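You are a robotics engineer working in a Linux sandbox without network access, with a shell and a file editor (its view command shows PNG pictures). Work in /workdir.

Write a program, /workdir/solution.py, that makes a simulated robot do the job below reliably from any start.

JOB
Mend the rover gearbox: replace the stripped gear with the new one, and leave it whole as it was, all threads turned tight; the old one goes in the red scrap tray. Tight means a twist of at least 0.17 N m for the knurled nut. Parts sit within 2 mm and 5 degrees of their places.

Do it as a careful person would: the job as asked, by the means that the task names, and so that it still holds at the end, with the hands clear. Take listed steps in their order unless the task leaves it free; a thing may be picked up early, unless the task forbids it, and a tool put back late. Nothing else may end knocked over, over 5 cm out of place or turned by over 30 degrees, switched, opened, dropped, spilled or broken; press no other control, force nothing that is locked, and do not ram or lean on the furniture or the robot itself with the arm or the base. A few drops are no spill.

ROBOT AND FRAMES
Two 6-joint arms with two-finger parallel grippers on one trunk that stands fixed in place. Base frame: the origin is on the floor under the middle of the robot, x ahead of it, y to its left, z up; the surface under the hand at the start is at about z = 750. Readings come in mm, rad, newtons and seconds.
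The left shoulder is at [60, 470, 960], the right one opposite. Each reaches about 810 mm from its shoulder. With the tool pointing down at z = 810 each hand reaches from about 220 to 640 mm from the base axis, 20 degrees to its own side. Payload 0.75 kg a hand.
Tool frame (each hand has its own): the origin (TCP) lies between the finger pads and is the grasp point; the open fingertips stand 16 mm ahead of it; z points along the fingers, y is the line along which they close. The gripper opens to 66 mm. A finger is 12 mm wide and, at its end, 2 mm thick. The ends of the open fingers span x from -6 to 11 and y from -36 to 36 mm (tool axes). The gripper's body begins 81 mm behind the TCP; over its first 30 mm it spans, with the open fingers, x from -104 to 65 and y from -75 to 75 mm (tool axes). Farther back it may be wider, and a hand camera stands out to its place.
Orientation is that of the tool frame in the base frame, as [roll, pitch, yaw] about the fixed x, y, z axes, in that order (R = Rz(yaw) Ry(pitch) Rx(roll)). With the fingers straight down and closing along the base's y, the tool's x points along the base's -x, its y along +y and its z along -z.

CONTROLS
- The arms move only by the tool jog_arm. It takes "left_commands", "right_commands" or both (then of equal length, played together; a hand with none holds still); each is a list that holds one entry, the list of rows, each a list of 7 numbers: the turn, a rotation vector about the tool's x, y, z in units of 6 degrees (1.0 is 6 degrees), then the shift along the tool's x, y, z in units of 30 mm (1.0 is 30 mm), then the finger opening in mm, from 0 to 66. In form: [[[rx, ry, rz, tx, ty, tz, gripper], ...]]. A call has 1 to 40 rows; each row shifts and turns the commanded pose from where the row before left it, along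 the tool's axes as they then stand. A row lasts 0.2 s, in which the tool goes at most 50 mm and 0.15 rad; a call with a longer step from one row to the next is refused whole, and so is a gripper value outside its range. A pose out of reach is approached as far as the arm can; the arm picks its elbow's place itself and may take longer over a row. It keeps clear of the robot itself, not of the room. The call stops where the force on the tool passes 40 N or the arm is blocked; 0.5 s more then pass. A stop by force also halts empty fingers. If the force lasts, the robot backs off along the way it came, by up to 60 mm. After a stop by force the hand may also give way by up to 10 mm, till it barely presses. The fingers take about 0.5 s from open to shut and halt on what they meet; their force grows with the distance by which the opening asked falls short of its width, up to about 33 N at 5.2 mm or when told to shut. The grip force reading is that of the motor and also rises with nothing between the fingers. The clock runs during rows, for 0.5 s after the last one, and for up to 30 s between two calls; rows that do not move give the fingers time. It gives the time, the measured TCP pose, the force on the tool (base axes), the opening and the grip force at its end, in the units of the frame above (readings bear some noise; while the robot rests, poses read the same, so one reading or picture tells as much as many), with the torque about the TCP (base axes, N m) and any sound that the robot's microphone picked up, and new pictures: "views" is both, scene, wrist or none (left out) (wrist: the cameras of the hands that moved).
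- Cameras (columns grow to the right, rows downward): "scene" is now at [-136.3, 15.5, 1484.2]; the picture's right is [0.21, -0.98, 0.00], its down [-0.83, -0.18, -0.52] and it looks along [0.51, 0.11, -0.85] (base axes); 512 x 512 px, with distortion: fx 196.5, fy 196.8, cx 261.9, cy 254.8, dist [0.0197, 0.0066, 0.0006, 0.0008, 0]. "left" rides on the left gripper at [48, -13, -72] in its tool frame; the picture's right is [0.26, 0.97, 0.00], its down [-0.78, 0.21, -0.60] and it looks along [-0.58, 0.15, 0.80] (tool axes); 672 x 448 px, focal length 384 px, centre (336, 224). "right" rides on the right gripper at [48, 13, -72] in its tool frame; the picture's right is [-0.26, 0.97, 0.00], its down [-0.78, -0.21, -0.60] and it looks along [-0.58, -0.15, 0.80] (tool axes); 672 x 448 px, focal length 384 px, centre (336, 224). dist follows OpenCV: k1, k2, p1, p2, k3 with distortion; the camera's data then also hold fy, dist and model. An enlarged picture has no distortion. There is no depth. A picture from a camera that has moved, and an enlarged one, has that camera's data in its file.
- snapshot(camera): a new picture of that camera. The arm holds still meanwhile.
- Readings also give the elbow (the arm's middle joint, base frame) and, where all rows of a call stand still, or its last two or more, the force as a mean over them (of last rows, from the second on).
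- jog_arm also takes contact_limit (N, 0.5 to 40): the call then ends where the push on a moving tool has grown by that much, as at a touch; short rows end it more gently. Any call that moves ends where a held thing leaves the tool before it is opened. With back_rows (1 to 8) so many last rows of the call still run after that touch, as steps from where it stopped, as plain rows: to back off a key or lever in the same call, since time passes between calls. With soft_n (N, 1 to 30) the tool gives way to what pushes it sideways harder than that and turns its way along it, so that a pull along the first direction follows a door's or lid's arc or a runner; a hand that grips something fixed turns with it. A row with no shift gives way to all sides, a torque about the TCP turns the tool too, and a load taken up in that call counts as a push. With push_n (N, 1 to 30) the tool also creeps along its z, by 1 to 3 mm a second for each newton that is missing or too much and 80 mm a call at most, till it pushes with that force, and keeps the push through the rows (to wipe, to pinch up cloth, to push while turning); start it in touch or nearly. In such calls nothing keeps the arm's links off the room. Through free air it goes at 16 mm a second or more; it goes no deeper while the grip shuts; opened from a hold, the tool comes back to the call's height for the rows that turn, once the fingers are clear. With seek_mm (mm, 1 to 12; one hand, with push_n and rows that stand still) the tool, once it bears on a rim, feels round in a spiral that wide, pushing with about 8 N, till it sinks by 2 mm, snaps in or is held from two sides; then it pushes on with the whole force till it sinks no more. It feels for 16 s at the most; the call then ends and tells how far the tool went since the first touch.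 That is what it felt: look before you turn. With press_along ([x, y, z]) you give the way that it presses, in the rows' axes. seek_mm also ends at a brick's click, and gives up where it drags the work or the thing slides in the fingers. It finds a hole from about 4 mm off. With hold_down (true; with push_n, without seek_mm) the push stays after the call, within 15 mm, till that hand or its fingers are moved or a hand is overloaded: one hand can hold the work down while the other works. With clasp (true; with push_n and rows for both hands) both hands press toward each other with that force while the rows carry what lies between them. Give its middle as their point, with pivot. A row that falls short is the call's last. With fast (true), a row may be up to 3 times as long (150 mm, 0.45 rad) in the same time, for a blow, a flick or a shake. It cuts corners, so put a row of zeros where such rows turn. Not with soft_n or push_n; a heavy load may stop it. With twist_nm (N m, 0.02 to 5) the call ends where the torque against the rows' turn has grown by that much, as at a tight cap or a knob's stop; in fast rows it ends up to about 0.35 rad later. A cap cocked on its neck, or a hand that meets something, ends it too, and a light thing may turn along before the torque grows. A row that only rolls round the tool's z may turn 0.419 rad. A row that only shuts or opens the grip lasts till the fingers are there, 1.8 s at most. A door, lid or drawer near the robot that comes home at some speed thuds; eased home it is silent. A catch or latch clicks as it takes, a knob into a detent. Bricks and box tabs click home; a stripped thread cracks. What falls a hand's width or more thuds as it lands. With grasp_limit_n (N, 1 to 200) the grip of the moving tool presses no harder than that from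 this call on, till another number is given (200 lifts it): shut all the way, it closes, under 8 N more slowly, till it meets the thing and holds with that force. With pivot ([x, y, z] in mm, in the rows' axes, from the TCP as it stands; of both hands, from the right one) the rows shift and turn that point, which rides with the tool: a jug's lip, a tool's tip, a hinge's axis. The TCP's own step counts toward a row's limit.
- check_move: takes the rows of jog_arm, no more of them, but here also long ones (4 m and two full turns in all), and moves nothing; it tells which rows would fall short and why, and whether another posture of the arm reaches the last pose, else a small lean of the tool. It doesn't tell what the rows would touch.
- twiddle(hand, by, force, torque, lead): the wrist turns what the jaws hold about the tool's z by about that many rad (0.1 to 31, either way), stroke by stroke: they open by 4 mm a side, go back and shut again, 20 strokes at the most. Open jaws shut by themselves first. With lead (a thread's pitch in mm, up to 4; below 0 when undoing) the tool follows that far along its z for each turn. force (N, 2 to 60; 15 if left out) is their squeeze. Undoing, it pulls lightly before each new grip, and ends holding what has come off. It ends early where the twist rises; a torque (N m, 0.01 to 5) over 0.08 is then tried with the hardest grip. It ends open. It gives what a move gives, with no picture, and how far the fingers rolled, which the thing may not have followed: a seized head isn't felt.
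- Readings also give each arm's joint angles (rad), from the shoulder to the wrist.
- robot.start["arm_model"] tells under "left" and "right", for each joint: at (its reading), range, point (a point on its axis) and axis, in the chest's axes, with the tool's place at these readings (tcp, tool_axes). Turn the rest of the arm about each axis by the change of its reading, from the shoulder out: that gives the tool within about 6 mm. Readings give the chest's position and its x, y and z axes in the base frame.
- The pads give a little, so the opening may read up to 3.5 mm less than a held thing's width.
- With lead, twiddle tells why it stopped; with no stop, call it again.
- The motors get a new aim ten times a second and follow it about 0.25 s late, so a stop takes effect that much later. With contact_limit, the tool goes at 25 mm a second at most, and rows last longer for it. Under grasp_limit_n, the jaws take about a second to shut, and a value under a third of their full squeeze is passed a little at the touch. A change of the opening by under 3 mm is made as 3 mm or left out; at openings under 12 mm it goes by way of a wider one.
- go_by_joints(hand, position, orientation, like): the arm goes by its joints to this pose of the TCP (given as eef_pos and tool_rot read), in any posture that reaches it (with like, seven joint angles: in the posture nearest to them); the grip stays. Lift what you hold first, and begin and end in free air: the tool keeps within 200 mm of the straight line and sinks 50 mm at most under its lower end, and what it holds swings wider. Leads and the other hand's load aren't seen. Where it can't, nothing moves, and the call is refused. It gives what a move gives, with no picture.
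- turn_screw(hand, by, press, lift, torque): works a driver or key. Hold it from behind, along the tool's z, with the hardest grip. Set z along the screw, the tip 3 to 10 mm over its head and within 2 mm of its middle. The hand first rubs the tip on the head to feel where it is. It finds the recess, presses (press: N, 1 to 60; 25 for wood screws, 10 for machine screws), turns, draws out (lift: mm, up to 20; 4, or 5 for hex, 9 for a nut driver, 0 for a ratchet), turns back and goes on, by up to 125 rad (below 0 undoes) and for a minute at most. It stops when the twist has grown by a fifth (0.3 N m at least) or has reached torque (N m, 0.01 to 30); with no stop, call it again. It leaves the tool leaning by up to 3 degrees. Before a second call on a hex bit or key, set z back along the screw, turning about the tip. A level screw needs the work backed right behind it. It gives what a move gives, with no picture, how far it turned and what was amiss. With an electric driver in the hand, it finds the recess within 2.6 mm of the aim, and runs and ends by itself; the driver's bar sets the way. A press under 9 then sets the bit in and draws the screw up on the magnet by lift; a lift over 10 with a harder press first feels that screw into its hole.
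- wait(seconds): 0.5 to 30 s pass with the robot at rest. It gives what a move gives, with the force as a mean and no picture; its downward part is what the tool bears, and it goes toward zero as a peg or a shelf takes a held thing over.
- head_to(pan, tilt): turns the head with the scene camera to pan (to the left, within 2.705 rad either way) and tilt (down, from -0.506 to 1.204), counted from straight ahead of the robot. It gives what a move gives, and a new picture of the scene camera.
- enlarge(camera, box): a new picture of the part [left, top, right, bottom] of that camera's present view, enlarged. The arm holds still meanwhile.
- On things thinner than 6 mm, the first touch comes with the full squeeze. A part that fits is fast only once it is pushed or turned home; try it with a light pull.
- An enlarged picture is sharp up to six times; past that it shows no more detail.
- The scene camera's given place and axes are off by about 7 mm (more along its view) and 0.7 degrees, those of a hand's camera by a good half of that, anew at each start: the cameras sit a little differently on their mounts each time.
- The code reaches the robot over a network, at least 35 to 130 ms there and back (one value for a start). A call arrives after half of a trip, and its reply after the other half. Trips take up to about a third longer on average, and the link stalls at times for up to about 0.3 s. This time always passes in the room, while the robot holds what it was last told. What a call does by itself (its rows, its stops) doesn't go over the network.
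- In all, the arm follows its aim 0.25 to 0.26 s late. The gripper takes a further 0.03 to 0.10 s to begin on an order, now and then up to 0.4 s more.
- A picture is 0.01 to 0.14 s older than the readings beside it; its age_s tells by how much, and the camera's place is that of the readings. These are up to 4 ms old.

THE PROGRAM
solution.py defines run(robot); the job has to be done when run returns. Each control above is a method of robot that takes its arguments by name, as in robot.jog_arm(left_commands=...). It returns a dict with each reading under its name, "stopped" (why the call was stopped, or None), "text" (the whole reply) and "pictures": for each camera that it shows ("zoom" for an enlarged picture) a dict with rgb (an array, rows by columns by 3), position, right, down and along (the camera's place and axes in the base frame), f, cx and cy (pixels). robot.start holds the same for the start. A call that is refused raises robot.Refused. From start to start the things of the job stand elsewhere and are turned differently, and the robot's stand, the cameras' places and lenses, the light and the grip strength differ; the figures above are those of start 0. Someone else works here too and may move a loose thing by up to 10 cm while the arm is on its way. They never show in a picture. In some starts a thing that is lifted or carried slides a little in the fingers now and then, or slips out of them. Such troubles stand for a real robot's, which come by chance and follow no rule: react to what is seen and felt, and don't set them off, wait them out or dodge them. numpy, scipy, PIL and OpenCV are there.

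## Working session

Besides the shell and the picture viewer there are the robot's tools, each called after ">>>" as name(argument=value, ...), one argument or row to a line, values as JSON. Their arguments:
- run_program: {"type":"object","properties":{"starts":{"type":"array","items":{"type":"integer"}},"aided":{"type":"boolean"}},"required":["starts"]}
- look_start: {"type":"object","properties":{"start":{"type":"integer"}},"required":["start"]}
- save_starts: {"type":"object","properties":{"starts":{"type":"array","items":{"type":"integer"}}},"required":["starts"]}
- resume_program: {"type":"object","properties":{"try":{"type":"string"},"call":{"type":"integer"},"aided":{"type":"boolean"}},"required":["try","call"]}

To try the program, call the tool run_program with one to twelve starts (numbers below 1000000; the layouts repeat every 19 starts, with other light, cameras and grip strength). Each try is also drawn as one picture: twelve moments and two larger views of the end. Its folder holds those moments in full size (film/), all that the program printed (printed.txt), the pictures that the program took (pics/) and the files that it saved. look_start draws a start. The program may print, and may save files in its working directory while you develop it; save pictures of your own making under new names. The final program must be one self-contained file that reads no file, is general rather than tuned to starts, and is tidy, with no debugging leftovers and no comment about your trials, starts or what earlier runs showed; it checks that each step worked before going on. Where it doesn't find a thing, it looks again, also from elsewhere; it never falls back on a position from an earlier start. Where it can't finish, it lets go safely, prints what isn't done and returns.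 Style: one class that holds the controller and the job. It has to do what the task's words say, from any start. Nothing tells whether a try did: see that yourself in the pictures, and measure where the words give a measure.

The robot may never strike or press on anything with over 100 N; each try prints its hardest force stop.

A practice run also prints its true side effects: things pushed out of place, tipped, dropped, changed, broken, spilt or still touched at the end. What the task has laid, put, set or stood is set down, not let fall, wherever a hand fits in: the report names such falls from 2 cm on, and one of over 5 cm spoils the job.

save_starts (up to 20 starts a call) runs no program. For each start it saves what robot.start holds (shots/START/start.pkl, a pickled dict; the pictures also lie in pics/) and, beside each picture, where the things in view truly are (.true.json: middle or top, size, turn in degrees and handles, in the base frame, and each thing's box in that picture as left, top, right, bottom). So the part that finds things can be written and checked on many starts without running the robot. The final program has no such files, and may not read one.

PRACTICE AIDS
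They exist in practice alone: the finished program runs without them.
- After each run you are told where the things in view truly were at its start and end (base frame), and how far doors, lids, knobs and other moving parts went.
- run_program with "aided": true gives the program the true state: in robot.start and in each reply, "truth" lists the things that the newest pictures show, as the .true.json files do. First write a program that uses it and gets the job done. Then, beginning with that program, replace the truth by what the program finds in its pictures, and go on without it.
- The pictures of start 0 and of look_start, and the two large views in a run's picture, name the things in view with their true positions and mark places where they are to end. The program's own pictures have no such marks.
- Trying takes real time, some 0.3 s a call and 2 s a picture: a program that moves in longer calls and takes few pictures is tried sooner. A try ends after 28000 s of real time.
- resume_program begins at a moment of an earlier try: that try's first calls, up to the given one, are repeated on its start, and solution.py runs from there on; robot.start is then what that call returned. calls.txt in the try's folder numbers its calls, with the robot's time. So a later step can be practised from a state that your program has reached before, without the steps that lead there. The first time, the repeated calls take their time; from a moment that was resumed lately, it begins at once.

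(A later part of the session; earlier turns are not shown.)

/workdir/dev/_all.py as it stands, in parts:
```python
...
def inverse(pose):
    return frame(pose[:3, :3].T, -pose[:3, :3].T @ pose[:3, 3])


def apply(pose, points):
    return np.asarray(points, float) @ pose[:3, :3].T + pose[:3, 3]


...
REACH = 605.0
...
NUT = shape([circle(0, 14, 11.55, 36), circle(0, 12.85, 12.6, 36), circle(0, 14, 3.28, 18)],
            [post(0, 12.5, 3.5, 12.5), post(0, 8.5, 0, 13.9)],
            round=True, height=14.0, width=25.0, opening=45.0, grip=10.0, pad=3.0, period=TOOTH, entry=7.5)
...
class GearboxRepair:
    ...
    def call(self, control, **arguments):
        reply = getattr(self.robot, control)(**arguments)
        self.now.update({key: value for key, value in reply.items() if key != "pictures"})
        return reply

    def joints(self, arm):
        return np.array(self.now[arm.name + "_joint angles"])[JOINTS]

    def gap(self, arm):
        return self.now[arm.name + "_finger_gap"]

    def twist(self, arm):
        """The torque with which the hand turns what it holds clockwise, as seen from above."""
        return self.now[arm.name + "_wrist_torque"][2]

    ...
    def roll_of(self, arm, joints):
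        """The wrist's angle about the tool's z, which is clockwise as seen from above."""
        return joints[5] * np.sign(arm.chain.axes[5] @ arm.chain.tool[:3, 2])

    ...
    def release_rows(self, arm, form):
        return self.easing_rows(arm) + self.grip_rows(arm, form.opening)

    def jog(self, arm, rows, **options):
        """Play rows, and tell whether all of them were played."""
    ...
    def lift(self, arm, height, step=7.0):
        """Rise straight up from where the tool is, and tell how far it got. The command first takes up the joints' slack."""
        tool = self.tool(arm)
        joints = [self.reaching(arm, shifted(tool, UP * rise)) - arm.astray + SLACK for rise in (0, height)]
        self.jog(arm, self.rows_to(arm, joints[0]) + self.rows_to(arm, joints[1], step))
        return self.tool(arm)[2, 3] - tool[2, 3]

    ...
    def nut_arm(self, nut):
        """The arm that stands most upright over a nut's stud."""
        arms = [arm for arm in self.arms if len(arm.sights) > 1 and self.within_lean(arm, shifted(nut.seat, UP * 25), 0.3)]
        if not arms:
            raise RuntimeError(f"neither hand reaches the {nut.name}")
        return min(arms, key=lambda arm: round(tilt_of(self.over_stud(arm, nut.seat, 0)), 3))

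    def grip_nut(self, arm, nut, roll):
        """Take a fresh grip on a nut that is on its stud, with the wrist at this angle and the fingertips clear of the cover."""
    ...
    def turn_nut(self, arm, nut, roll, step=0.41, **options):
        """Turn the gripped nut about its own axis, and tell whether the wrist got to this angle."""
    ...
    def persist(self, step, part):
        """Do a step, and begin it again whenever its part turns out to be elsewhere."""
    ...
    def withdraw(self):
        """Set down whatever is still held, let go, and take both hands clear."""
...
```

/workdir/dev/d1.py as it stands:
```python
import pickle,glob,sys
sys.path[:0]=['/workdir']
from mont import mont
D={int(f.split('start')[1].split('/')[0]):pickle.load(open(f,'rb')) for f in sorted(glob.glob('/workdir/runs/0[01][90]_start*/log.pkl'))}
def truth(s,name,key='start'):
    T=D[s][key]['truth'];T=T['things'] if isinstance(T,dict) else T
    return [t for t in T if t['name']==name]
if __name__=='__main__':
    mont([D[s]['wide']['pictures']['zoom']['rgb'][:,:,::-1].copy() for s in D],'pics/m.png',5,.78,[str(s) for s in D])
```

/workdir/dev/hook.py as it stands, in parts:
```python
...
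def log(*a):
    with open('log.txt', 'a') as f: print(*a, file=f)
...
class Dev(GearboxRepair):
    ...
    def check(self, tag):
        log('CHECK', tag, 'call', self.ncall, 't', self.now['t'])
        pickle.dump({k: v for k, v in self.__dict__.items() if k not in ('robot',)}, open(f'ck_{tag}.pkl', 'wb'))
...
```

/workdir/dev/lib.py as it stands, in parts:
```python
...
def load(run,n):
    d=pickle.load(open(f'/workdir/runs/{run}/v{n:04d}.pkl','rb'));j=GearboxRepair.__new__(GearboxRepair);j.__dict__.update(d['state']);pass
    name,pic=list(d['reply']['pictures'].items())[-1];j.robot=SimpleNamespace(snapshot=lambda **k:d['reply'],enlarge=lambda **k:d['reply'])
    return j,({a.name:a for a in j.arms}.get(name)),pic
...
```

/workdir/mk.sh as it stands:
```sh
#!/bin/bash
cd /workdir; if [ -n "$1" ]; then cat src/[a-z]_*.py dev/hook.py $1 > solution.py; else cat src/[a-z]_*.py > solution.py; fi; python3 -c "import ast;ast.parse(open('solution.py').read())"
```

View /workdir/pics/m.png

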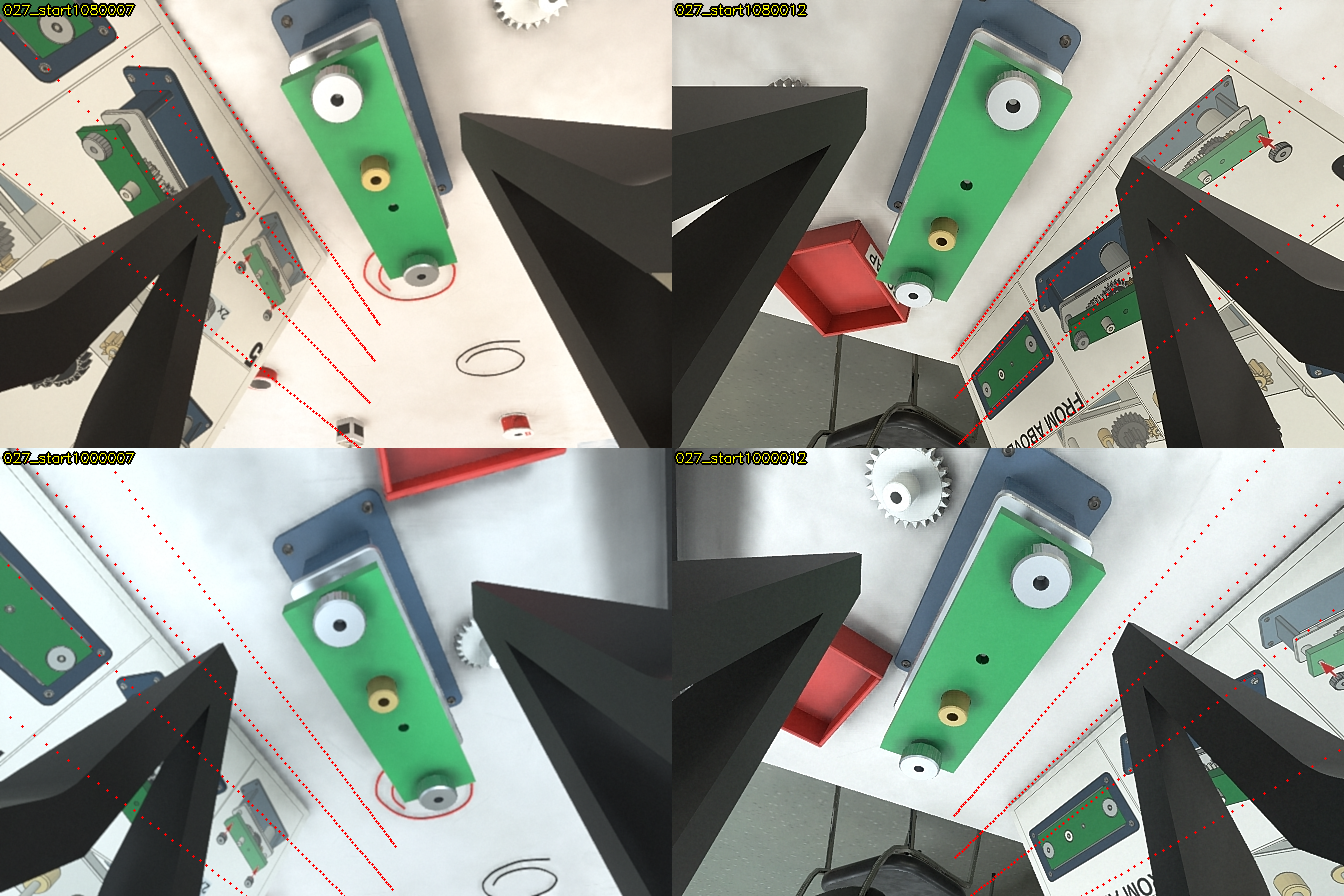

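```bash
cd /workdir && cat > dev/e8.py <<'EOF'
def resume(robot, ck):
    j = Dev.__new__(Dev); j.robot = robot; j.load(ck); j.now.update({k: v for k, v in robot.start.items() if k != 'pictures'}); return j
def run(robot):
    j = resume(robot, '027_start107/ck_screw_on_left_nut.pkl')
    try:
        for n in j.nuts: j.persist(j.screw_on, n)
        j.persist(j.check_tray, j.old_gear); j.withdraw()
    except Exception: log(traceback.format_exc())
EOF
./mk.sh dev/e8.py; export OMP_NUM_THREADS=1 OPENBLAS_NUM_THREADS=1; cd dev; python3 fake.py 2>&1 | cut -c1-170
```

```text
0 True True [ -42. -245.] l 0 [-116.  154.] l 0.0 -2.9 [-104.   10.] l 0.0 -2.9 [-32. 286.] [-116.  166.] ('l', 0, -45) ('r', 21, 46) 4.4
1 True True [-146. -153.] l 0 [-80. 214.] l 0.0 -2.9 [ 16. 322.] l 0.0 -2.9 [-104.   70.] [-80. 214.] ('r', 3, 60) ('r', 3, -175) 3.8
2 True True [-92.  68.] l 6 [-116.  226.] l 0.0 -2.9 [-164.   10.] r 4.6 -2.9 [-152. -110.] [-116.  226.] ('r', 19, 45) ('l', 9, -36) 3.3
3 True True [-88.  10.] l 0 [-116.  166.] l 0.0 -2.9 [-32. 286.] l 0.0 -2.9 [-140.  -62.] [-116.  166.] ('r', 21, 60) ('l', 0, -20) 4.3
4 True True [-90. -34.] l 0 [-92. 202.] l 0.0 -2.9 [  4. 310.] l 0.0 -2.9 [-104.   70.] [-80. 214.] ('r', 3, 60) ('l', 0, -21) 3.1
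5 True True [-71.  38.] l 0 [-80. 214.] l 0.0 -2.9 [ 16. 310.] l 0.0 -2.9 [-104.  -26.] [-80. 214.] ('r', 3, 60) ('l', 0, 1) 3.8
6 True False [0. 0.] l 0 [-116.  154.] l 0.0 -2.9 [-104.   -2.] l 0.0 -2.9 [-128.  -74.] [-116.  154.] ('l', 19, -45) ('l', 0, 180) 3.9
7 True True [-121.   65.] l 0 [-80. 214.] l 0.0 -2.9 [-164.  154.] l 5.3 -2.9 [-164.  226.] [-80. 214.] ('l', 11, -45) ('l', 0, -60) 4.1
8 True True [-92. -31.] l 0 [-68. 214.] l 0.0 -2.9 [ 28. 322.] l 0.0 -2.9 [ -92. -122.] [-68. 214.] ('r', 3, 60) ('l', 0, -24) 6.3
9 True True [-115.  -53.] l 0 [-128.  106.] l 0.0 -2.9 [-44. 154.] l 0.0 -2.9 [-152. -134.] [-128.  106.] ('l', 10, -30) ('l', 0, -82) 3.6
10 True True [-148.    8.] l 6 [-116.  166.] l 0.0 -2.9 [-92. 322.] r 4.6 -2.9 [-140.  -86.] [-116.  166.] ('r', 19, 45) ('l', 9, -58) 4.0
11 True True [-88. -38.] l 0 [-116.  154.] l 0.0 -2.9 [-140. -110.] l 0.0 -2.9 [-152.   10.] [-116.  154.] ('r', 21, 60) ('l', 0, -12) 4.4
12 True True [-50. 132.] l 0 [-140.  154.] l 0.0 -2.9 [-44. 286.] r 0.0 -2.9 [-104. -122.] [-140.  154.] ('r', 10, 60) ('l', 0, -48) 3.1
13 True True [-123.  -44.] l 0 [-116.  154.] l 0.0 -2.9 [-32. 286.] l 0.0 -2.9 [ 52. 310.] [-116.  154.] ('l', 17, -45) ('l', 0, -65) 3.1
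14 True True [-90.  42.] l 0 [-152.  178.] l 0.0 -2.9 [-68. 154.] l 0.0 -2.9 [-68. 274.] [-152.  178.] ('l', 6, -45) ('l', 0, -15) 3.1
15 True True [-75. -38.] l 0 [-116.  154.] l 0.0 -2.9 [-20. 298.] l 5.3 -2.9 [-152.   10.] [-116.  154.] ('l', 27, -45) ('l', 0, -7) 4.5
16 True True [-97.  43.] l 0 [-92. 202.] l 0.0 -2.9 [-128.  -38.] l 0.0 -2.9 [-128. -122.] [-92. 202.] ('l', 20, -45) ('l', 0, -27) 4.9
17 True True [-147.   30.] l 0 [-92. 226.] l 0.0 -2.9 [  4. 334.] r 0.0 -2.9 [-104.  -98.] [-92. 226.] ('r', 0, 60) ('r', 0, -3) 3.1
18 True True [ -95. -222.] l 6 [-116.  154.] l 0.0 -2.9 [-104.   -2.] r 4.6 -2.9 [-104. -134.] [-116.  154.] ('r', 19, 45) ('r', 19, 38) 3.4
```

>>> resume_program(
  try="027_start107",
  call=257,
)

```text
start 107: the program ran to its end; ended at 977 s after 194 calls; force stops 0; side effects: none; picture: runs/028_start107/film.png
truly, at the start (base frame, mm): double gear middle [420.0, 60.0, 827.0], turned -90.0 degrees; new gear middle [378.0, 190.0, 767.0], turned -101.0 degrees; gearbox cover middle [420.0, 45.0, 844.0], turned -90.0 degrees; knurled nut middle [420.0, 117.0, 856.0], turned -90.0 degrees; knurled nut middle [420.0, -27.0, 856.0], turned -90.0 degrees; stripped gear middle [422.0, 25.0, 844.0], turned -90.0 degrees; red scrap tray top [405.0, -168.0, 754.0], turned -58.0 degrees; scrap tray middle [405.0, -168.0, 765.0], turned -58.0 degrees; leaflet middle [637.0, -17.0, 883.0], turned -85.0 degrees; red jumper lead middle [461.0, 247.0, 752.0]
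truly, at the end (base frame, mm): double gear middle [420.0, 60.0, 827.0], turned -90.0 degrees; new gear middle [420.0, 25.0, 844.0], turned -105.0 degrees; gearbox cover middle [421.0, 44.0, 844.0], turned -90.0 degrees; knurled nut middle [420.0, 117.0, 856.0], turned -7.0 degrees; knurled nut middle [420.0, -27.0, 856.0], turned 41.0 degrees; stripped gear middle [410.0, -168.0, 771.0], turned -97.0 degrees; red scrap tray top [405.0, -168.0, 754.0], turned -58.0 degrees; black jumper lead middle [405.0, 490.0, 752.0]; red jumper lead middle [461.0, 247.0, 752.0]; scrap tray middle [405.0, -168.0, 765.0], turned -58.0 degrees
Trying again: the left nut slipped from the fingers.
Trying again: the left nut has to be taken anew.
```

```bash
cd /workdir && cat > dev/e8.py <<'EOF'
def resume(robot, ck):
    j = Dev.__new__(Dev); j.robot = robot; j.load(ck); j.now.update({k: v for k, v in robot.start.items() if k != 'pictures'}); return j
def run(robot):
    try:
        if abs(robot.start['t'] - 543.3) < 1:
            j = resume(robot, '023_start52/ck_tipped.pkl'); j.persist(j.put_in, j.new_gear)
        else:
            ck = pickle.load(open('/workdir/runs/027_start107/ck_screw_on_left_nut.pkl', 'rb'))
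            ck.update(pickle.load(open('/workdir/runs/027_start107/v0294.pkl', 'rb'))['state']); pickle.dump(ck, open('/workdir/runs/027_start107/ck_294.pkl', 'wb'))
            j = resume(robot, '027_start107/ck_294.pkl'); j.persist(j.screw_on, j.nuts[0])
        j.check('after')
    except Exception: log(traceback.format_exc())
EOF
./mk.sh dev/e8.py; grep "^294 " runs/027_start107/calls.txt
```

```text
294 596.1 s enlarge
```

>>> resume_program(
  try="027_start107",
  call=294,
)

```text
start 107: the program ran to its end; ended at 1223 s after 157 calls; force stops 2, the hardest at 46 N; side effects: none; picture: runs/029_start107/film.png
truly, at the start (base frame, mm): double gear middle [420.0, 60.0, 827.0], turned -90.0 degrees; new gear middle [378.0, 190.0, 767.0], turned -101.0 degrees; gearbox cover middle [420.0, 45.0, 844.0], turned -90.0 degrees; knurled nut middle [420.0, 117.0, 856.0], turned -90.0 degrees; knurled nut middle [420.0, -27.0, 856.0], turned -90.0 degrees; stripped gear middle [422.0, 25.0, 844.0], turned -90.0 degrees; red scrap tray top [405.0, -168.0, 754.0], turned -58.0 degrees; scrap tray middle [405.0, -168.0, 765.0], turned -58.0 degrees; leaflet middle [637.0, -17.0, 883.0], turned -85.0 degrees; red jumper lead middle [461.0, 247.0, 752.0]
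truly, at the end (base frame, mm): double gear middle [420.0, 60.0, 827.0], turned -90.0 degrees; new gear middle [420.0, 26.0, 844.0], turned -105.0 degrees; gearbox cover middle [420.0, 46.0, 844.0], turned -90.0 degrees; knurled nut middle [420.0, 117.0, 856.0], turned -157.0 degrees; knurled nut middle [320.0, -78.0, 757.0], turned 22.0 degrees; stripped gear middle [410.0, -168.0, 771.0], turned -97.0 degrees; red scrap tray top [405.0, -168.0, 754.0], turned -58.0 degrees; red jumper lead middle [461.0, 247.0, 752.0]; leaflet middle [637.0, -17.0, 883.0], turned -85.0 degrees; scrap tray middle [405.0, -168.0, 765.0], turned -58.0 degrees; black jumper lead middle [405.0, 490.0, 752.0]
```

>>> resume_program(
  try="023_start52",
  call=284,
)

```text
start 52: the program ran to its end; ended at 910 s after 79 calls; force stops 0; side effects: none; picture: runs/030_start52/film.png
truly, at the start (base frame, mm): double gear middle [420.0, 110.0, 827.0], turned -90.0 degrees; new gear middle [342.0, 138.0, 767.0], turned -127.0 degrees; gearbox cover middle [420.0, 95.0, 844.0], turned -90.0 degrees; knurled nut middle [420.0, 167.0, 856.0], turned -90.0 degrees; knurled nut middle [420.0, 23.0, 856.0], turned -90.0 degrees; stripped gear middle [422.0, 75.0, 844.0], turned -90.0 degrees; red scrap tray top [361.0, -67.0, 754.0], turned 134.0 degrees; scrap tray middle [361.0, -67.0, 765.0], turned 134.0 degrees; red jumper lead middle [461.0, 296.0, 752.0]; leaflet middle [622.0, 77.0, 883.0], turned -93.0 degrees; black jumper lead middle [405.0, 540.0, 752.0]
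truly, at the end (base frame, mm): 
Trying again: the new gear slipped from the fingers.
```

```bash
cd /workdir && for r in 029_start107 030_start52; do dev/lg.py $r 284 480 0 | cut -c1-150 | grep -v ' fit \|approach\|lift' | head -42; echo; done
```

```text
## 294 find [left nut]
## 297 turn_up [left nut]
## -> (left,41.3) 0 s
## 300 take [left,left nut,[-3.9,0,17.9]]
303 OUT OF REACH
## -> (left,41.3) 0 s
## -> [-92,154,0] 0.1 s
## -> lower -0.7
## 325 find [left nut]
## 343 turn_up [left nut]
## -> (left,41.3) 0 s
## 345 take [left,left nut,[11.3,0,19.4]]
## -> (left,41.3) 0 s
## -> [-116,94,0] 0.2 s
## -> lower -0.1
## 369 find [left nut]
## 374 screw_on [left nut]
## -> (left,0) 0 s
## 374 take [left,left nut,[3,0,20]]
## 386 start_thread [left,left nut]
## -> lower 0.2
## -> comes_off False
444 STOP row 22 (left hand): the torque grew by the amount asked
## -> TIGHT undone -0.05 twist 0.35 drag 0.06 z 120.3
CHECK after call 451 t 1222.7

## 284 find [new gear]
## 289 turn_up [new gear]
## -> (left,41.3) 0 s
## 291 take [left,new gear,[10.8,0,18.9]]
## -> (left,41.3) 0.1 s
## -> [-128,34,0] 0.4 s
## -> lower 9.1
## 311 find [new gear]
## 316 put_in [new gear]
## -> (left,0) 0 s
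## 316 take [left,new gear,[2.5,0,37]]
325 STOP row 6 (left hand): the held thing left the tool
## raised put_in LookupError(the new gear slipped from the fingers)
## 325 find [new gear]
## 329 put_in [new gear]
## -> (left,0) 0 s
## 329 take [left,new gear,[2.5,0,37]]
## -> lower -0.7
## -> slide_home True
CHECK after call 363 t 910.3
```

```bash
cd /workdir && grep -n "STOPPED\|OUT OF\|REFUSED" runs/029_start107/log.txt | cut -c1-200; grep -n -i "stopped" runs/029_start107/trace.txt | cut -c1-220; dev/lg.py 029_start107 294 343 2 | grep -v ' fit ' | cut -c1-150
```

```text
46:303 OUT OF REACH
476:444 jog_arm STOPPED stopped in row 22 (left hand): the torque grew by the amount asked; the commanded pose is now the measured one
2781:stopped in row 22 (left hand): the torque grew by the amount asked; the commanded pose is now the measured one
## 294 find [left nut]
296 jog9 l [-232.7,32.6,147.1] m[-49.4,-52.7,-47.9] tilt [7.4,0.1] roll -0.96 gap 65.8 F [-0.8,3.4,0.3] -0.01
## 297 turn_up [left nut]
298 jog5 l [-263.1,-34.5,124.7] m[-30.6,-67.4,-50.3] tilt [13.8,2.6] roll -1.43 gap 65.8 F [0,4.1,-1.7] -0.02
299 jog11 l [-275.7,318.5,210] m[-136.2,-61.5,-49.2] tilt [9.3,1.8] roll -1.43 gap 65.8 F [0.3,-1.3,0.7] 0.03
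## -> (left,41.3) 0 s
## 300 take [left,left nut,[-3.9,0,17.9]]
301 jog27 l [-176.5,4.9,20.3] m[-29.4,-42.2,-40.4] tilt [-5,37] roll 0.04 gap 65.8 F [-2.3,7,4] -0.04
303 OUT OF REACH
303 jog6 l [-175.6,3.5,20.3] m[0,0,0] tilt [-5.6,37.9] roll 0.04 gap 65.5 F [-6.4,19.2,15.4] -0.46
304 jog9 l [-131.1,61.3,18.8] m[17.5,14.9,-9.2] tilt [0.3,36.5] roll 0.41 gap 65.8 F [-1.7,3.1,1.6] 0.05
305 jog6 l [-137.2,51.8,24.7] m[11.4,5.4,-3.2] tilt [0.3,37] roll 0.38 gap 65.8 F [-0.7,-1,1.1] -0.02
306 jog6 l [-147.7,47.6,27.7] m[0.9,1.2,-0.2] tilt [0.2,37.1] roll 0.36 gap 65.8 F [0.4,-0.4,1] -0.05
308 jog6 l [-147.6,46.5,17.1] m[0.6,0.9,0.1] tilt [0.1,37.1] roll 0.36 gap 65.8 F [-0.1,0.6,1.3] -0.02
309 jog6 l [-148.4,46.9,15.8] m[-0.2,1.4,-1.1] tilt [-0.1,37.6] roll 0.36 gap 65.8 F [0.3,1.1,1.1] 0.01
310 jog6 l [-148.9,43.4,18.2] m[-0.7,-2.2,1.3] tilt [0.1,37.5] roll 0.36 gap 65.8 F [0.3,-1,1.4] -0.01
311 jog6 l [-148.1,46.1,16.3] m[-0,0.6,-0.7] tilt [0.2,37.6] roll 0.36 gap 65.8 F [0.1,-0.6,1.7] -0.01
312 jog6 l [-148.3,45.6,17.4] m[-0.2,0.1,0.4] tilt [0.2,37.4] roll 0.36 gap 65.8 F [0.1,-0.5,0.6] 0
313 jog3 l [-148.7,45.4,17.9] m[-2.1,3.7,-5.2] tilt [0,37.4] roll 0.36 gap 23.5 F [-0.4,-2.3,2.7] 0.05
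314 jog4 l [-147.8,42.6,36.1] m[-2.2,4.4,-14.1] tilt [0,37.2] roll 0.36 gap 23.5 F [1.7,-4.8,-3] 0.01
315 hold left nut OK 85 0.68 [2.84,0.07,10.73] tilt [37.5,0]
## -> (left,41.3) 0 s
## -> [-92,154,0] 0.1 s
316 jog29 l [-88.5,158.5,65.4] m[-0.3,2.4,-1.6] tilt [-32.9,-18.8] roll 2.48 gap 23.5 F [0.2,0.5,0.4] 0
317 jog5 l [-90.1,157,40.5] m[-1.9,0.8,-1.6] tilt [-33.1,-18.7] roll 2.53 gap 23.5 F [0.2,-1.3,0.9] -0.06
318 jog2 l [-89.8,156.9,35.8] m[-1.6,0.8,-0.6] tilt [-32.9,-18.8] roll 2.53 gap 23.5 F [0.4,0.3,1.2] -0.04
319 jog2 l [-90.1,157,32] m[-1.9,0.9,0.1] tilt [-32.9,-18.8] roll 2.53 gap 23.5 F [-1.4,0.8,1.3] -0.02
320 jog2 l [-91.5,157.9,26.4] m[-3.3,1.7,-1.5] tilt [-33.2,-18.6] roll 2.54 gap 23.5 F [-1.5,0.7,0.8] 0
321 jog2 l [-91.8,158,22.6] m[-3.6,1.9,0.1] tilt [-33.2,-18.6] roll 2.54 gap 23.5 F [-2.6,1.3,6.3] -0.05
322 jog2 l [-91.4,158.4,21.1] m[-3.2,2.3,2.5] tilt [-33.5,-18.9] roll 2.55 gap 23.5 F [-3.1,4,9.7] -0.07
323 jog1 l [-90.3,158,21.4] m[-2,1.8,4.3] tilt [-33.3,-19] roll 2.55 gap 23.2 F [-1.5,3.8,11] -0.09
## -> lower -0.7
324 jog3 l [-89.9,157.5,21.3] m[-5.8,2.8,-6.9] tilt [-33.2,-19.2] roll 2.55 gap 66 F [0,-1.6,-1.8] -0.01
325 jog4 l [-85.5,154.6,59.5] m[-4.9,1.9,-9.4] tilt [-32.7,-19.6] roll 2.51 gap 66 F [2.2,-2.2,-2] 0
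## 325 find [left nut]
326 jog4 l [-94.2,163.2,163.1] m[-8.6,8.7,-11.9] tilt [-33.9,-19.2] roll 2.37 gap 66 F [0,-0.9,-1.5] 0
327 jog36 l [-146.3,387.5,246.7] m[-6.8,7.6,-12.6] tilt [-0.2,2.4] roll -0.17 gap 66 F [2.7,-1,0.7] -0.06
329 jog8 l [-147.5,136.2,189.8] m[-5.5,13.4,-5.2] tilt [-0.4,0.4] roll -1.62 gap 66 F [-0.4,2.5,-1.2] -0.07
331 jog1 l [-133.5,136.8,190.4] m[-4.8,10.2,-4.6] tilt [-0.3,0.3] roll -1.59 gap 66 F [-1.4,2.2,-0.3] 0.05
333 jog18 l [22,139.3,190.5] m[-8,9.3,-4.5] tilt [-0.6,0.1] roll 0.57 gap 66 F [-3.6,1.9,-0.6] 0.03
335 jog12 l [-146.1,387.1,245.7] m[-6.7,7.2,-13.6] tilt [-0.1,2.6] roll -0.17 gap 66 F [2.2,-0.3,0.8] -0.03
336 jog12 r [10.1,-135.6,192.5] m[0.1,-5.6,-2.5] tilt [0.2,-0.1] roll -0.35 gap 65.8 F [-4.1,-3.9,-1.3] -0.05
338 jog12 r [-140.4,-464.1,249] m[0.9,-0.3,-7.9] tilt [-0.6,2.7] roll 0.21 gap 65.8 F [1.5,0.2,0.7] 0
339 jog15 l [-152.4,143.5,192] m[-2.4,13.5,-3] tilt [-0.2,0.4] roll 0.57 gap 66 F [-2,2.4,-0.1] 0.05
341 jog15 l [-147.1,388.3,245.2] m[-7.6,8.6,-14] tilt [-0.3,2.5] roll -0.17 gap 66 F [1.9,-0.9,1] -0.03
342 jog14 r [-147.2,-104.7,187.9] m[2.8,-4.7,-7.1] tilt [0.5,-0.2] roll -0.35 gap 65.8 F [-2,-3.3,-1] -0.05
## 343 turn_up [left nut]
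```

```bash
cd /workdir && python3 - <<'EOF'
import re,glob,numpy as np
for f in sorted(glob.glob('runs/027_*/log.txt'))+sorted(glob.glob('runs/019_*/log.txt')):
    M=[];F=[]
    for l in open(f):
        m=re.match(r'(\d+)\s+jog\d+ (\w) (\[.*?\]) miss (\[.*?\]).* F (\[.*?\])',l)
        if m: M.append((np.linalg.norm(eval(m[4])),int(m[1]),eval(m[4]))); F.append((round(np.linalg.norm(eval(m[5])),1),int(m[1])))
    t=open(f).read()
    print(f[5:17],'max miss',round(max(M)[0]),max(M)[1:],'max F',sorted(F)[-2:],'oor',t.count('OUT OF REACH'),'seek',t.count('feel_for_hole'),'holdfail',t.count('FAILED'),'approachF',t.count('approach False'),'slideF',t.count('slide_home False'),'startthread',t.count('comes_off True'))
EOF
```

```text
027_start100 max miss 26 (311, [-4.0, 4.4, -25.3]) max F [(np.float64(18.2), 382), (np.float64(18.4), 311)] oor 0 seek 0 holdfail 0 approachF 10 slideF 0 startthread 2
027_start101 max miss 30 (394, [-3.6, 3.3, -29.2]) max F [(np.float64(20.4), 318), (np.float64(22.7), 159)] oor 0 seek 0 holdfail 0 approachF 13 slideF 0 startthread 2
027_start102 max miss 28 (346, [-2.5, 1.7, -27.4]) max F [(np.float64(15.1), 346), (np.float64(20.1), 282)] oor 0 seek 1 holdfail 0 approachF 2 slideF 0 startthread 2
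027_start103 max miss 28 (366, [-1.9, 4.3, -27.6]) max F [(np.float64(20.0), 295), (np.float64(20.9), 169)] oor 0 seek 2 holdfail 0 approachF 8 slideF 0 startthread 2
027_start104 max miss 29 (365, [-3.4, 4.6, -28.5]) max F [(np.float64(18.4), 86), (np.float64(19.8), 296)] oor 0 seek 0 holdfail 0 approachF 10 slideF 0 startthread 2
027_start105 max miss 28 (371, [-2.8, -2.9, -27.5]) max F [(np.float64(18.7), 371), (np.float64(19.3), 303)] oor 0 seek 0 holdfail 0 approachF 2 slideF 0 startthread 2
027_start106 max miss 28 (348, [-2.3, 2.8, -27.8]) max F [(np.float64(20.5), 279), (np.float64(21.4), 78)] oor 0 seek 0 holdfail 0 approachF 4 slideF 0 startthread 2
027_start107 max miss 24 (154, [-2.8, 5.7, -22.9]) max F [(np.float64(16.5), 318), (np.float64(20.2), 162)] oor 0 seek 0 holdfail 0 approachF 6 slideF 0 startthread 2
027_start108 max miss 29 (352, [-2.9, 2.3, -28.5]) max F [(np.float64(20.2), 288), (np.float64(22.2), 71)] oor 0 seek 0 holdfail 0 approachF 3 slideF 0 startthread 2
027_start109 max miss 28 (331, [-2.8, 4.0, -27.6]) max F [(np.float64(19.2), 331), (np.float64(20.8), 263)] oor 0 seek 0 holdfail 0 approachF 2 slideF 0 startthread 2
027_start56/ max miss 28 (316, [-3.8, 3.3, -27.3]) max F [(np.float64(16.4), 316), (np.float64(17.6), 385)] oor 0 seek 1 holdfail 0 approachF 14 slideF 0 startthread 2
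027_start61/ max miss 27 (371, [-1.9, 3.3, -26.4]) max F [(np.float64(19.0), 371), (np.float64(19.9), 293)] oor 0 seek 0 holdfail 0 approachF 2 slideF 0 startthread 3
019_start47/ max miss 25 (310, [-6.3, 2.0, -24.3]) max F [(np.float64(20.3), 310), (np.float64(21.7), 83)] oor 0 seek 0 holdfail 0 approachF 11 slideF 0 startthread 2
019_start49/ max miss 28 (341, [-2.1, 3.4, -28.0]) max F [(np.float64(21.2), 277), (np.float64(21.8), 74)] oor 0 seek 0 holdfail 0 approachF 4 slideF 0 startthread 2
019_start50/ max miss 28 (345, [-2.7, -3.2, -27.4]) max F [(np.float64(18.2), 151), (np.float64(18.8), 272)] oor 0 seek 0 holdfail 0 approachF 2 slideF 0 startthread 2
019_start51/ max miss 29 (325, [-2.2, 3.7, -28.3]) max F [(np.float64(17.4), 258), (np.float64(21.5), 71)] oor 0 seek 1 holdfail 0 approachF 1 slideF 0 startthread 2
019_start52/ max miss 24 (324, [-2.1, 4.4, -23.7]) max F [(np.float64(23.8), 166), (np.float64(26.2), 610)] oor 0 seek 2 holdfail 0 approachF 30 slideF 1 startthread 34
019_start54/ max miss 28 (359, [-3.1, 3.0, -28.0]) max F [(np.float64(20.1), 296), (np.float64(21.2), 153)] oor 0 seek 0 holdfail 0 approachF 0 slideF 0 startthread 2
019_start56/ max miss 27 (223, [-2.3, -3.5, -26.2]) max F [(np.float64(12.4), 249), (np.float64(13.4), 250)] oor 0 seek 1 holdfail 0 approachF 4 slideF 0 startthread 2
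019_start58/ max miss 29 (367, [-4.3, 4.8, -28.2]) max F [(np.float64(19.8), 73), (np.float64(27.5), 143)] oor 0 seek 1 holdfail 0 approachF 9 slideF 0 startthread 2
019_start60/ max miss 26 (362, [-3.7, 3.1, -25.1]) max F [(np.float64(19.9), 295), (np.float64(20.3), 144)] oor 0 seek 0 holdfail 0 approachF 7 slideF 0 startthread 2
019_start61/ max miss 20 (149, [-2.9, 4.5, -19.1]) max F [(np.float64(18.1), 71), (np.float64(18.8), 159)] oor 0 seek 0 holdfail 0 approachF 1 slideF 0 startthread 2
019_start62/ max miss 26 (373, [-2.9, -4.1, -25.8]) max F [(np.float64(23.5), 81), (np.float64(23.5), 169)] oor 0 seek 0 holdfail 0 approachF 9 slideF 0 startthread 2
019_start74/ max miss 26 (381, [-4.3, -5.9, -25.0]) max F [(np.float64(18.8), 314), (np.float64(19.2), 381)] oor 0 seek 2 holdfail 0 approachF 4 slideF 0 startthread 2
```

```bash
cd /workdir && grep "CHECK check_tray" runs/027_start106/log.txt && cat > dev/e9.py <<'EOF'
def resume(robot, ck):
    j = Dev.__new__(Dev); j.robot = robot; j.load(ck); j.now.update({k: v for k, v in robot.start.items() if k != 'pictures'}); return j
def run(robot):
    try:
        j = resume(robot, '027_start106/ck_check_tray_old_gear.pkl')
        for n, way in ((j.nuts[1], 1), (j.nuts[0], 1)):
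            arm = j.nut_arm(n); j.grip_nut(arm, n, 0.0); out = []
            for k in range(16):
                r = j.call('snapshot', camera=arm.name); T = r['truth']; T = T['things'] if isinstance(T, dict) else T
                t = min([t for t in T if t['name'] == 'knurled nut'], key=lambda t: abs(t['centre'][1] - 95 - n.seat[1, 3]))
                out.append((round(j.roll_of(arm, j.joints(arm)), 3), j.twist(arm), t.get('yaw')))
                if abs(j.twist(arm)) > 0.42: break
                j.turn_nut(arm, n, j.roll_of(arm, arm.goal) + 0.02 * way)
            print(n.name, out)
            j.jog(arm, j.release_rows(arm, NUT)); j.lift(arm, 30, 15)
    except Exception: print(traceback.format_exc())
EOF
./mk.sh dev/e9.py
```

```text
CHECK check_tray_old_gear call 392 t 746.5
```

>>> resume_program(
  try="027_start106",
  call=392,
  aided=true,
)

```text
start 106: the program ran to its end; ended at 809 s after 85 calls; force stops 0; side effects: none; picture: runs/031_start106/film.png
truly, at the start (base frame, mm): double gear middle [420.0, 110.0, 827.0], turned -90.0 degrees; new gear middle [329.0, 54.0, 767.0], turned -94.0 degrees; gearbox cover middle [420.0, 95.0, 844.0], turned -90.0 degrees; knurled nut middle [420.0, 167.0, 856.0], turned -90.0 degrees; knurled nut middle [420.0, 23.0, 856.0], turned -90.0 degrees; stripped gear middle [422.0, 75.0, 844.0], turned -90.0 degrees; red scrap tray top [457.0, -97.0, 754.0], turned -90.0 degrees; scrap tray middle [457.0, -97.0, 765.0], turned -90.0 degrees; red jumper lead middle [461.0, 296.0, 752.0]; leaflet middle [631.0, 124.0, 883.0], turned -89.0 degrees
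truly, at the end (base frame, mm): double gear middle [420.0, 110.0, 827.0], turned -90.0 degrees; new gear middle [420.0, 76.0, 844.0], turned -119.0 degrees; gearbox cover middle [421.0, 94.0, 844.0], turned -90.0 degrees; knurled nut middle [420.0, 167.0, 856.0], turned 78.0 degrees; knurled nut middle [420.0, 23.0, 856.0], turned 59.0 degrees; stripped gear middle [460.0, -97.0, 771.0], turned -142.0 degrees; red scrap tray top [457.0, -97.0, 754.0], turned -90.0 degrees; red jumper lead middle [461.0, 296.0, 752.0]; leaflet middle [631.0, 124.0, 883.0], turned -89.0 degrees; scrap tray middle [457.0, -97.0, 765.0], turned -90.0 degrees; black jumper lead middle [405.0, 540.0, 752.0]
right nut [(np.float64(-0.003), 0.13, 62.0), (np.float64(-0.0), 0.34, 62.0), (np.float64(0.017), 0.33, 61.0), (np.float64(0.042), 0.38, 60.0), (np.float64(0.059), 0.38, 60.0), (np.float64(0.079), 0.39, 60.0), (np.float64(0.098), 0.37, 60.0), (np.float64(0.12), 0.34, 59.0), (np.float64(0.138), 0.34, 59.0), (np.float64(0.161), 0.34, 59.0), (np.float64(0.178), 0.28, 59.0), (np.float64(0.201), 0.27, 59.0), (np.float64(0.222), 0.24, 59.0), (np.float64(0.241), 0.26, 59.0), (np.float64(0.26), 0.22, 59.0), (np.float64(0.283), 0.2, 59.0)]
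left nut [(np.float64(-0.002), -0.06, 87.0), (np.float64(0.009), 0.15, 86.0), (np.float64(0.024), 0.17, 86.0), (np.float64(0.044), 0.14, 85.0), (np.float64(0.061), 0.2, 84.0), (np.float64(0.086), 0.23, 82.0), (np.float64(0.105), 0.2, 82.0), (np.float64(0.124), 0.15, 82.0), (np.float64(0.143), 0.16, 82.0), (np.float64(0.166), 0.22, 82.0), (np.float64(0.183), 0.19, 82.0), (np.float64(0.202), 0.23, 82.0), (np.float64(0.222), 0.23, 81.0), (np.float64(0.241), 0.23, 80.0), (np.float64(0.262), 0.23, 79.0), (np.float64(0.279), 0.27, 79.0)]
```

```bash
cd /workdir && grep -n "TIGHT" runs/027_start106/log.txt; python3 - <<'EOF'
import re
L=open('/workdir/runs/027_start106/log.txt').read().split('\n')
for i,l in enumerate(L):
    if 'TIGHT' in l:
        for m in L[i-16:i+6]:
            x=re.match(r'(\d+)\s+jog(\d+) (\w) (\[.*?\]) miss (\[.*?\]).*tilt (\[.*?\]) yaw (\S+) roll (\S+) gap (\S+) F (\[.*?\]) (\S+)',m)
            print(' '.join(x.group(1,2,4,6,8,9,10,11)) if x else m[:110])
        print()
for m in open('/workdir/runs/031_start106/log.txt').read().split('\n')[-36:]:
    x=re.match(r'(\d+)\s+jog(\d+) (\w) (\[.*?\]) miss (\[.*?\]).*tilt (\[.*?\]) yaw (\S+) roll (\S+) gap (\S+) F (\[.*?\]) (\S+)',m)
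    if x: print(' '.join(x.group(1,2,4,6,8,9,10,11)))
EOF
```

```text
597:##   -> TIGHT undone -0.04 twist 0.35 drag 0.06 z 120.9
737:##   -> TIGHT undone -0.3 twist 0.35 drag 0.06 z 118.6
## 307 grip_nut ['left', 'left nut', '']
308 19 [-1.4, 75.0, 130.4] [-1.4, 1.0] -2.88 45.4 [1.1, -0.4, -1.1] -0.02
## 308 approach ['left', [-1.8, 74.4, 121.7], '', '']
309 5 [-1.8, 74.4, 122.5] [-0.1, -0.0] -2.9 45.4 [-0.7, 0.6, 1.5] -0.02
##   -> approach True
310  sight l OK 39 0.64 [0.05, 0.08, -0.07] [-0.5, 0.3, -0.4] maha 0.6
310  fit left nut OK 58 0.64 [-0.3, 72.7, 99.6] yaw -0.0 tilt [0.0, -0.0] from [0.0, 72.0, 99.7]
311 3 [-1.9, 74.9, 121.4] [-0.1, 0.1] -2.9 23.5 [0.6, -1.4, 0.3] -0.08
312 5 [1.9, 73.8, 120.7] [-0.1, -0.4] -1.18 23.5 [-1.9, 0.6, 0.7] 0.07
## 312 tighten ['left', 'left nut', '', '']
313 jog_arm STOPPED stopped in row 22 (left hand): the torque grew by the amount asked; the commanded pose is 
313 68 [1.9, 70.8, 120.8] [-0.2, -0.2] 0.08 23.2 [1.4, 0.7, 0.4] -0.23
314 1 [2.0, 70.7, 120.8] [-0.2, -0.3] 0.09 23.2 [-1.1, 0.5, -0.2] 0.26
315 1 [1.6, 70.5, 120.8] [-0.3, -0.3] 0.11 23.2 [-0.1, 0.3, 0.8] 0.28
316 1 [1.7, 70.5, 120.8] [-0.3, -0.3] 0.15 23.2 [0.0, 1.0, 0.4] 0.33
317 1 [1.7, 70.4, 120.9] [-0.3, -0.3] 0.18 23.2 [0.0, -1.0, 2.0] 0.35
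##   -> TIGHT undone -0.04 twist 0.35 drag 0.06 z 120.9
318 3 [2.6, 70.1, 121.5] [-0.2, -0.2] 0.18 45.4 [-3.0, 1.6, 0.3] -0.01
## 318 lift ['left', '', '']
319 4 [5.0, 68.7, 151.2] [-0.2, -0.0] 0.16 45.4 [1.0, -0.4, -1.4] 0.02
##   -> lift 29.7
320  sight l OK 75 0.49 [0.03, -0.15, 0.1] [-0.4, -0.2, 0.4] maha 1.9

## 379 grip_nut ['left', 'right nut', '']
380 19 [-1.0, -69.3, 138.8] [-0.3, 1.0] -2.9 45.4 [0.9, -0.7, 1.6] -0.07
## 380 approach ['left', [-1.3, -69.3, 121.7], '', '']
381 6 [-1.5, -69.0, 120.9] [0.0, 0.6] -2.91 45.4 [-1.6, 1.1, 0.8] -0.05
##   -> approach True
382  sight l OK 76 0.52 [0.02, -0.01, -0.07] [-0.5, -0.3, -0.3] maha 0.3
382  fit right nut OK 58 0.65 [-0.2, -71.6, 100.0] yaw 0.0 tilt [0.2, 0.1] from [0.0, -72.0, 99.7]
383 3 [-1.5, -69.1, 119.7] [0.0, 0.6] -2.91 23.5 [3.1, -1.9, 0.2] -0.09
384 5 [2.6, -71.2, 119.0] [0.3, 0.3] -1.22 23.2 [-0.4, -1.0, -0.7] 0.09
## 384 tighten ['left', 'right nut', '', '']
385 jog_arm STOPPED stopped in row 27 (left hand): the torque grew by the amount asked; the commanded pose is 
385 69 [1.2, -74.9, 118.0] [-0.1, 0.5] 0.3 23.2 [0.8, 0.5, -1.4] -0.23
386 1 [1.5, -75.2, 118.6] [-0.0, 0.4] 0.3 23.2 [-1.0, 1.7, -0.6] 0.28
387 1 [1.5, -75.2, 118.6] [-0.0, 0.4] 0.33 23.2 [-2.7, 2.1, 0.0] 0.3
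388 1 [1.2, -74.9, 118.6] [-0.1, 0.5] 0.36 23.2 [-3.3, 2.9, 0.9] 0.3
389 1 [0.9, -75.2, 118.6] [-0.2, 0.4] 0.4 23.2 [-2.6, 1.9, 0.9] 0.35
##   -> TIGHT undone -0.3 twist 0.35 drag 0.06 z 118.6
390 3 [0.7, -75.0, 114.0] [-0.1, 0.4] 0.4 45.4 [4.8, -6.2, 0.9] -0.04
## 390 lift ['left', '', '']
391 3 [0.1, -74.7, 144.9] [0.0, -0.0] 0.4 45.4 [0.4, -0.1, -1.3] -0.03
##   -> lift 30.9
392  sight l OK 35 0.49 [0.13, -0.11, -0.02] [-0.8, 0.2, -0.1] maha 1.5

437 5 [1.9, 71.6, 140.9] [0.1, -0.2] 0.0 44.8 [0.9, -0.3, 0.7] -0.01
438 5 [2.6, 68.7, 122.3] [0.3, -0.2] -0.0 44.8 [-2.0, -0.4, 1.4] 0.0
440 5 [2.9, 68.9, 121.9] [0.3, -0.4] -0.0 44.8 [-0.7, 0.2, 1.0] 0.0
441 5 [2.6, 69.8, 120.3] [0.2, -0.1] -0.0 44.8 [0.6, -0.5, 1.0] 0.03
443 3 [1.7, 70.3, 119.9] [0.0, -0.0] -0.0 23.8 [-1.5, 0.2, -0.3] -0.06
445 1 [2.1, 70.1, 119.9] [0.1, -0.2] 0.01 23.8 [-1.3, -0.4, 0.5] 0.15
447 1 [2.1, 70.1, 119.9] [0.1, -0.2] 0.02 23.8 [-1.8, 0.6, 0.0] 0.17
449 1 [2.1, 70.1, 119.9] [0.1, -0.2] 0.04 23.8 [-1.8, -0.2, 1.2] 0.14
451 1 [1.8, 70.4, 119.9] [-0.0, -0.1] 0.06 23.8 [-1.5, -0.4, 0.2] 0.2
453 1 [1.7, 70.5, 119.0] [-0.1, -0.0] 0.09 23.8 [-1.8, 0.1, 0.5] 0.23
455 1 [1.4, 70.1, 119.0] [-0.1, -0.0] 0.1 23.5 [-1.2, -0.3, 0.1] 0.2
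457 1 [1.4, 70.1, 119.0] [-0.1, -0.0] 0.12 23.5 [-2.0, 0.2, -0.4] 0.15
459 1 [1.4, 70.0, 119.0] [-0.1, -0.0] 0.14 23.5 [-2.1, -0.6, -0.8] 0.16
461 1 [1.9, 69.6, 119.5] [0.0, -0.1] 0.17 23.5 [-2.2, -0.5, -0.2] 0.22
463 1 [1.9, 69.6, 119.5] [0.0, -0.1] 0.18 23.5 [-2.7, 0.0, 0.1] 0.19
465 1 [1.9, 69.6, 119.6] [0.0, -0.1] 0.2 23.2 [-2.5, -0.8, 0.5] 0.23
467 1 [1.9, 69.6, 119.6] [0.0, -0.1] 0.22 23.2 [-2.1, -0.1, -0.1] 0.23
469 1 [1.9, 69.6, 119.6] [0.0, -0.1] 0.24 23.2 [-2.0, 1.2, 0.5] 0.23
471 1 [1.9, 69.6, 119.6] [0.0, -0.1] 0.26 23.2 [-2.1, 0.0, -0.4] 0.23
473 1 [1.9, 69.5, 119.6] [0.0, -0.1] 0.28 23.2 [-1.8, 0.1, -0.5] 0.27
475 1 [1.8, 69.4, 119.6] [-0.0, -0.2] 0.3 23.2 [-0.9, -1.8, -1.0] 0.25
476 3 [1.5, 69.6, 119.6] [-0.1, -0.1] 0.3 45.4 [-0.5, -0.7, -1.0] -0.02
477 4 [0.8, 70.6, 147.7] [-0.2, 0.0] 0.3 45.4 [0.0, 0.0, -1.6] 0.03
```

```bash
cd /workdir && grep "CHECK screw_on_right" runs/027_start106/log.txt && cat > dev/e9.py <<'EOF'
def resume(robot, ck):
    j = Dev.__new__(Dev); j.robot = robot; j.load(ck); j.now.update({k: v for k, v in robot.start.items() if k != 'pictures'}); return j
def true_yaw(j, arm, n):
    r = j.call('snapshot', camera=arm.name); T = r['truth']; T = T['things'] if isinstance(T, dict) else T
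    c = apply(inverse(j.base), n.seat[:3, 3])
    t = min([t for t in T if t['name'] == 'knurled nut'], key=lambda t: np.linalg.norm(t['centre'] - c))
    return t.get('yaw')
def probe(j, n, roll=0.0, far=2, way=1, steps=14):
    arm = j.nut_arm(n); j.grip_nut(arm, n, roll); out = []; y0 = None
    for k in range(steps):
        y = true_yaw(j, arm, n); y0 = y if y0 is None else y0
        out.append(f"{j.roll_of(arm, j.joints(arm)) - roll:.3f}/{j.twist(arm):.2f}/{y:.0f}")
        if abs(j.twist(arm)) > 0.42 or abs(y - y0) >= far: break
        j.turn_nut(arm, n, j.roll_of(arm, arm.goal) + 0.02 * way)
    print(n.name, 'gap', j.gap(arm), ' '.join(out))
    j.jog(arm, j.release_rows(arm, NUT)); j.lift(arm, 30, 15); print('   after release', true_yaw(j, arm, n))
def run(robot):
    try:
        j = resume(robot, '027_start106/ck_screw_on_right_nut.pkl')
        probe(j, j.nuts[0], 0.0, 4); probe(j, j.nuts[0], 1.0, 4); probe(j, j.nuts[0], -1.0, 4)
    except Exception: print(traceback.format_exc())
EOF
./mk.sh dev/e9.py
```

```text
CHECK screw_on_right_nut call 320 t 599.3
```

>>> resume_program(
  try="027_start106",
  call=320,
  aided=true,
)

```text
start 106: the program ran to its end; ended at 667 s after 107 calls; force stops 0; side effects: none; picture: runs/032_start106/film.png
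truly, at the start (base frame, mm): double gear middle [420.0, 110.0, 827.0], turned -90.0 degrees; new gear middle [329.0, 54.0, 767.0], turned -94.0 degrees; gearbox cover middle [420.0, 95.0, 844.0], turned -90.0 degrees; knurled nut middle [420.0, 167.0, 856.0], turned -90.0 degrees; knurled nut middle [420.0, 23.0, 856.0], turned -90.0 degrees; stripped gear middle [422.0, 75.0, 844.0], turned -90.0 degrees; red scrap tray top [457.0, -97.0, 754.0], turned -90.0 degrees; scrap tray middle [457.0, -97.0, 765.0], turned -90.0 degrees; red jumper lead middle [461.0, 296.0, 752.0]; leaflet middle [631.0, 124.0, 883.0], turned -89.0 degrees
truly, at the end (base frame, mm): double gear middle [420.0, 110.0, 827.0], turned -90.0 degrees; new gear middle [420.0, 76.0, 844.0], turned -119.0 degrees; gearbox cover middle [421.0, 94.0, 844.0], turned -90.0 degrees; knurled nut middle [420.0, 167.0, 856.0], turned 81.0 degrees; knurled nut middle [414.0, 405.0, 757.0], turned -49.0 degrees; stripped gear middle [460.0, -97.0, 771.0], turned -142.0 degrees; red scrap tray top [457.0, -97.0, 754.0], turned -90.0 degrees; red jumper lead middle [461.0, 296.0, 752.0]; leaflet middle [631.0, 124.0, 883.0], turned -89.0 degrees; scrap tray middle [457.0, -97.0, 765.0], turned -90.0 degrees; black jumper lead middle [405.0, 540.0, 752.0]
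left nut gap 23.2 -0.009/-0.09/87 -0.009/0.09/87 0.014/0.16/87 0.028/0.18/87 0.051/0.17/87 0.072/0.13/87 0.093/0.16/87 0.106/0.21/87 0.127/0.24/87 0.147/0.31/86 0.166/0.35/86 0.183/0.38/86 0.201/0.35/85 0.222/0.39/84
   after release 83.0
left nut gap 23.2 -0.016/0.01/83 -0.009/0.31/83 0.007/0.25/83 0.026/0.30/83 0.047/0.28/83 0.066/0.17/83 0.089/0.27/83 0.105/0.23/83 0.127/0.20/83 0.152/0.18/83 0.168/0.16/83 0.190/0.15/83 0.215/0.12/83 0.230/0.24/83
   after release 83.0
left nut gap 23.5 -0.004/0.01/83 0.002/0.24/82 0.023/0.26/82 0.038/0.19/82 0.065/0.21/82 0.082/0.15/82 0.101/0.14/82 0.119/0.16/82 0.140/0.18/82 0.157/0.22/82 0.181/0.26/82 0.194/0.29/82 0.213/0.34/82 0.232/0.37/82
   after release 81.0
```

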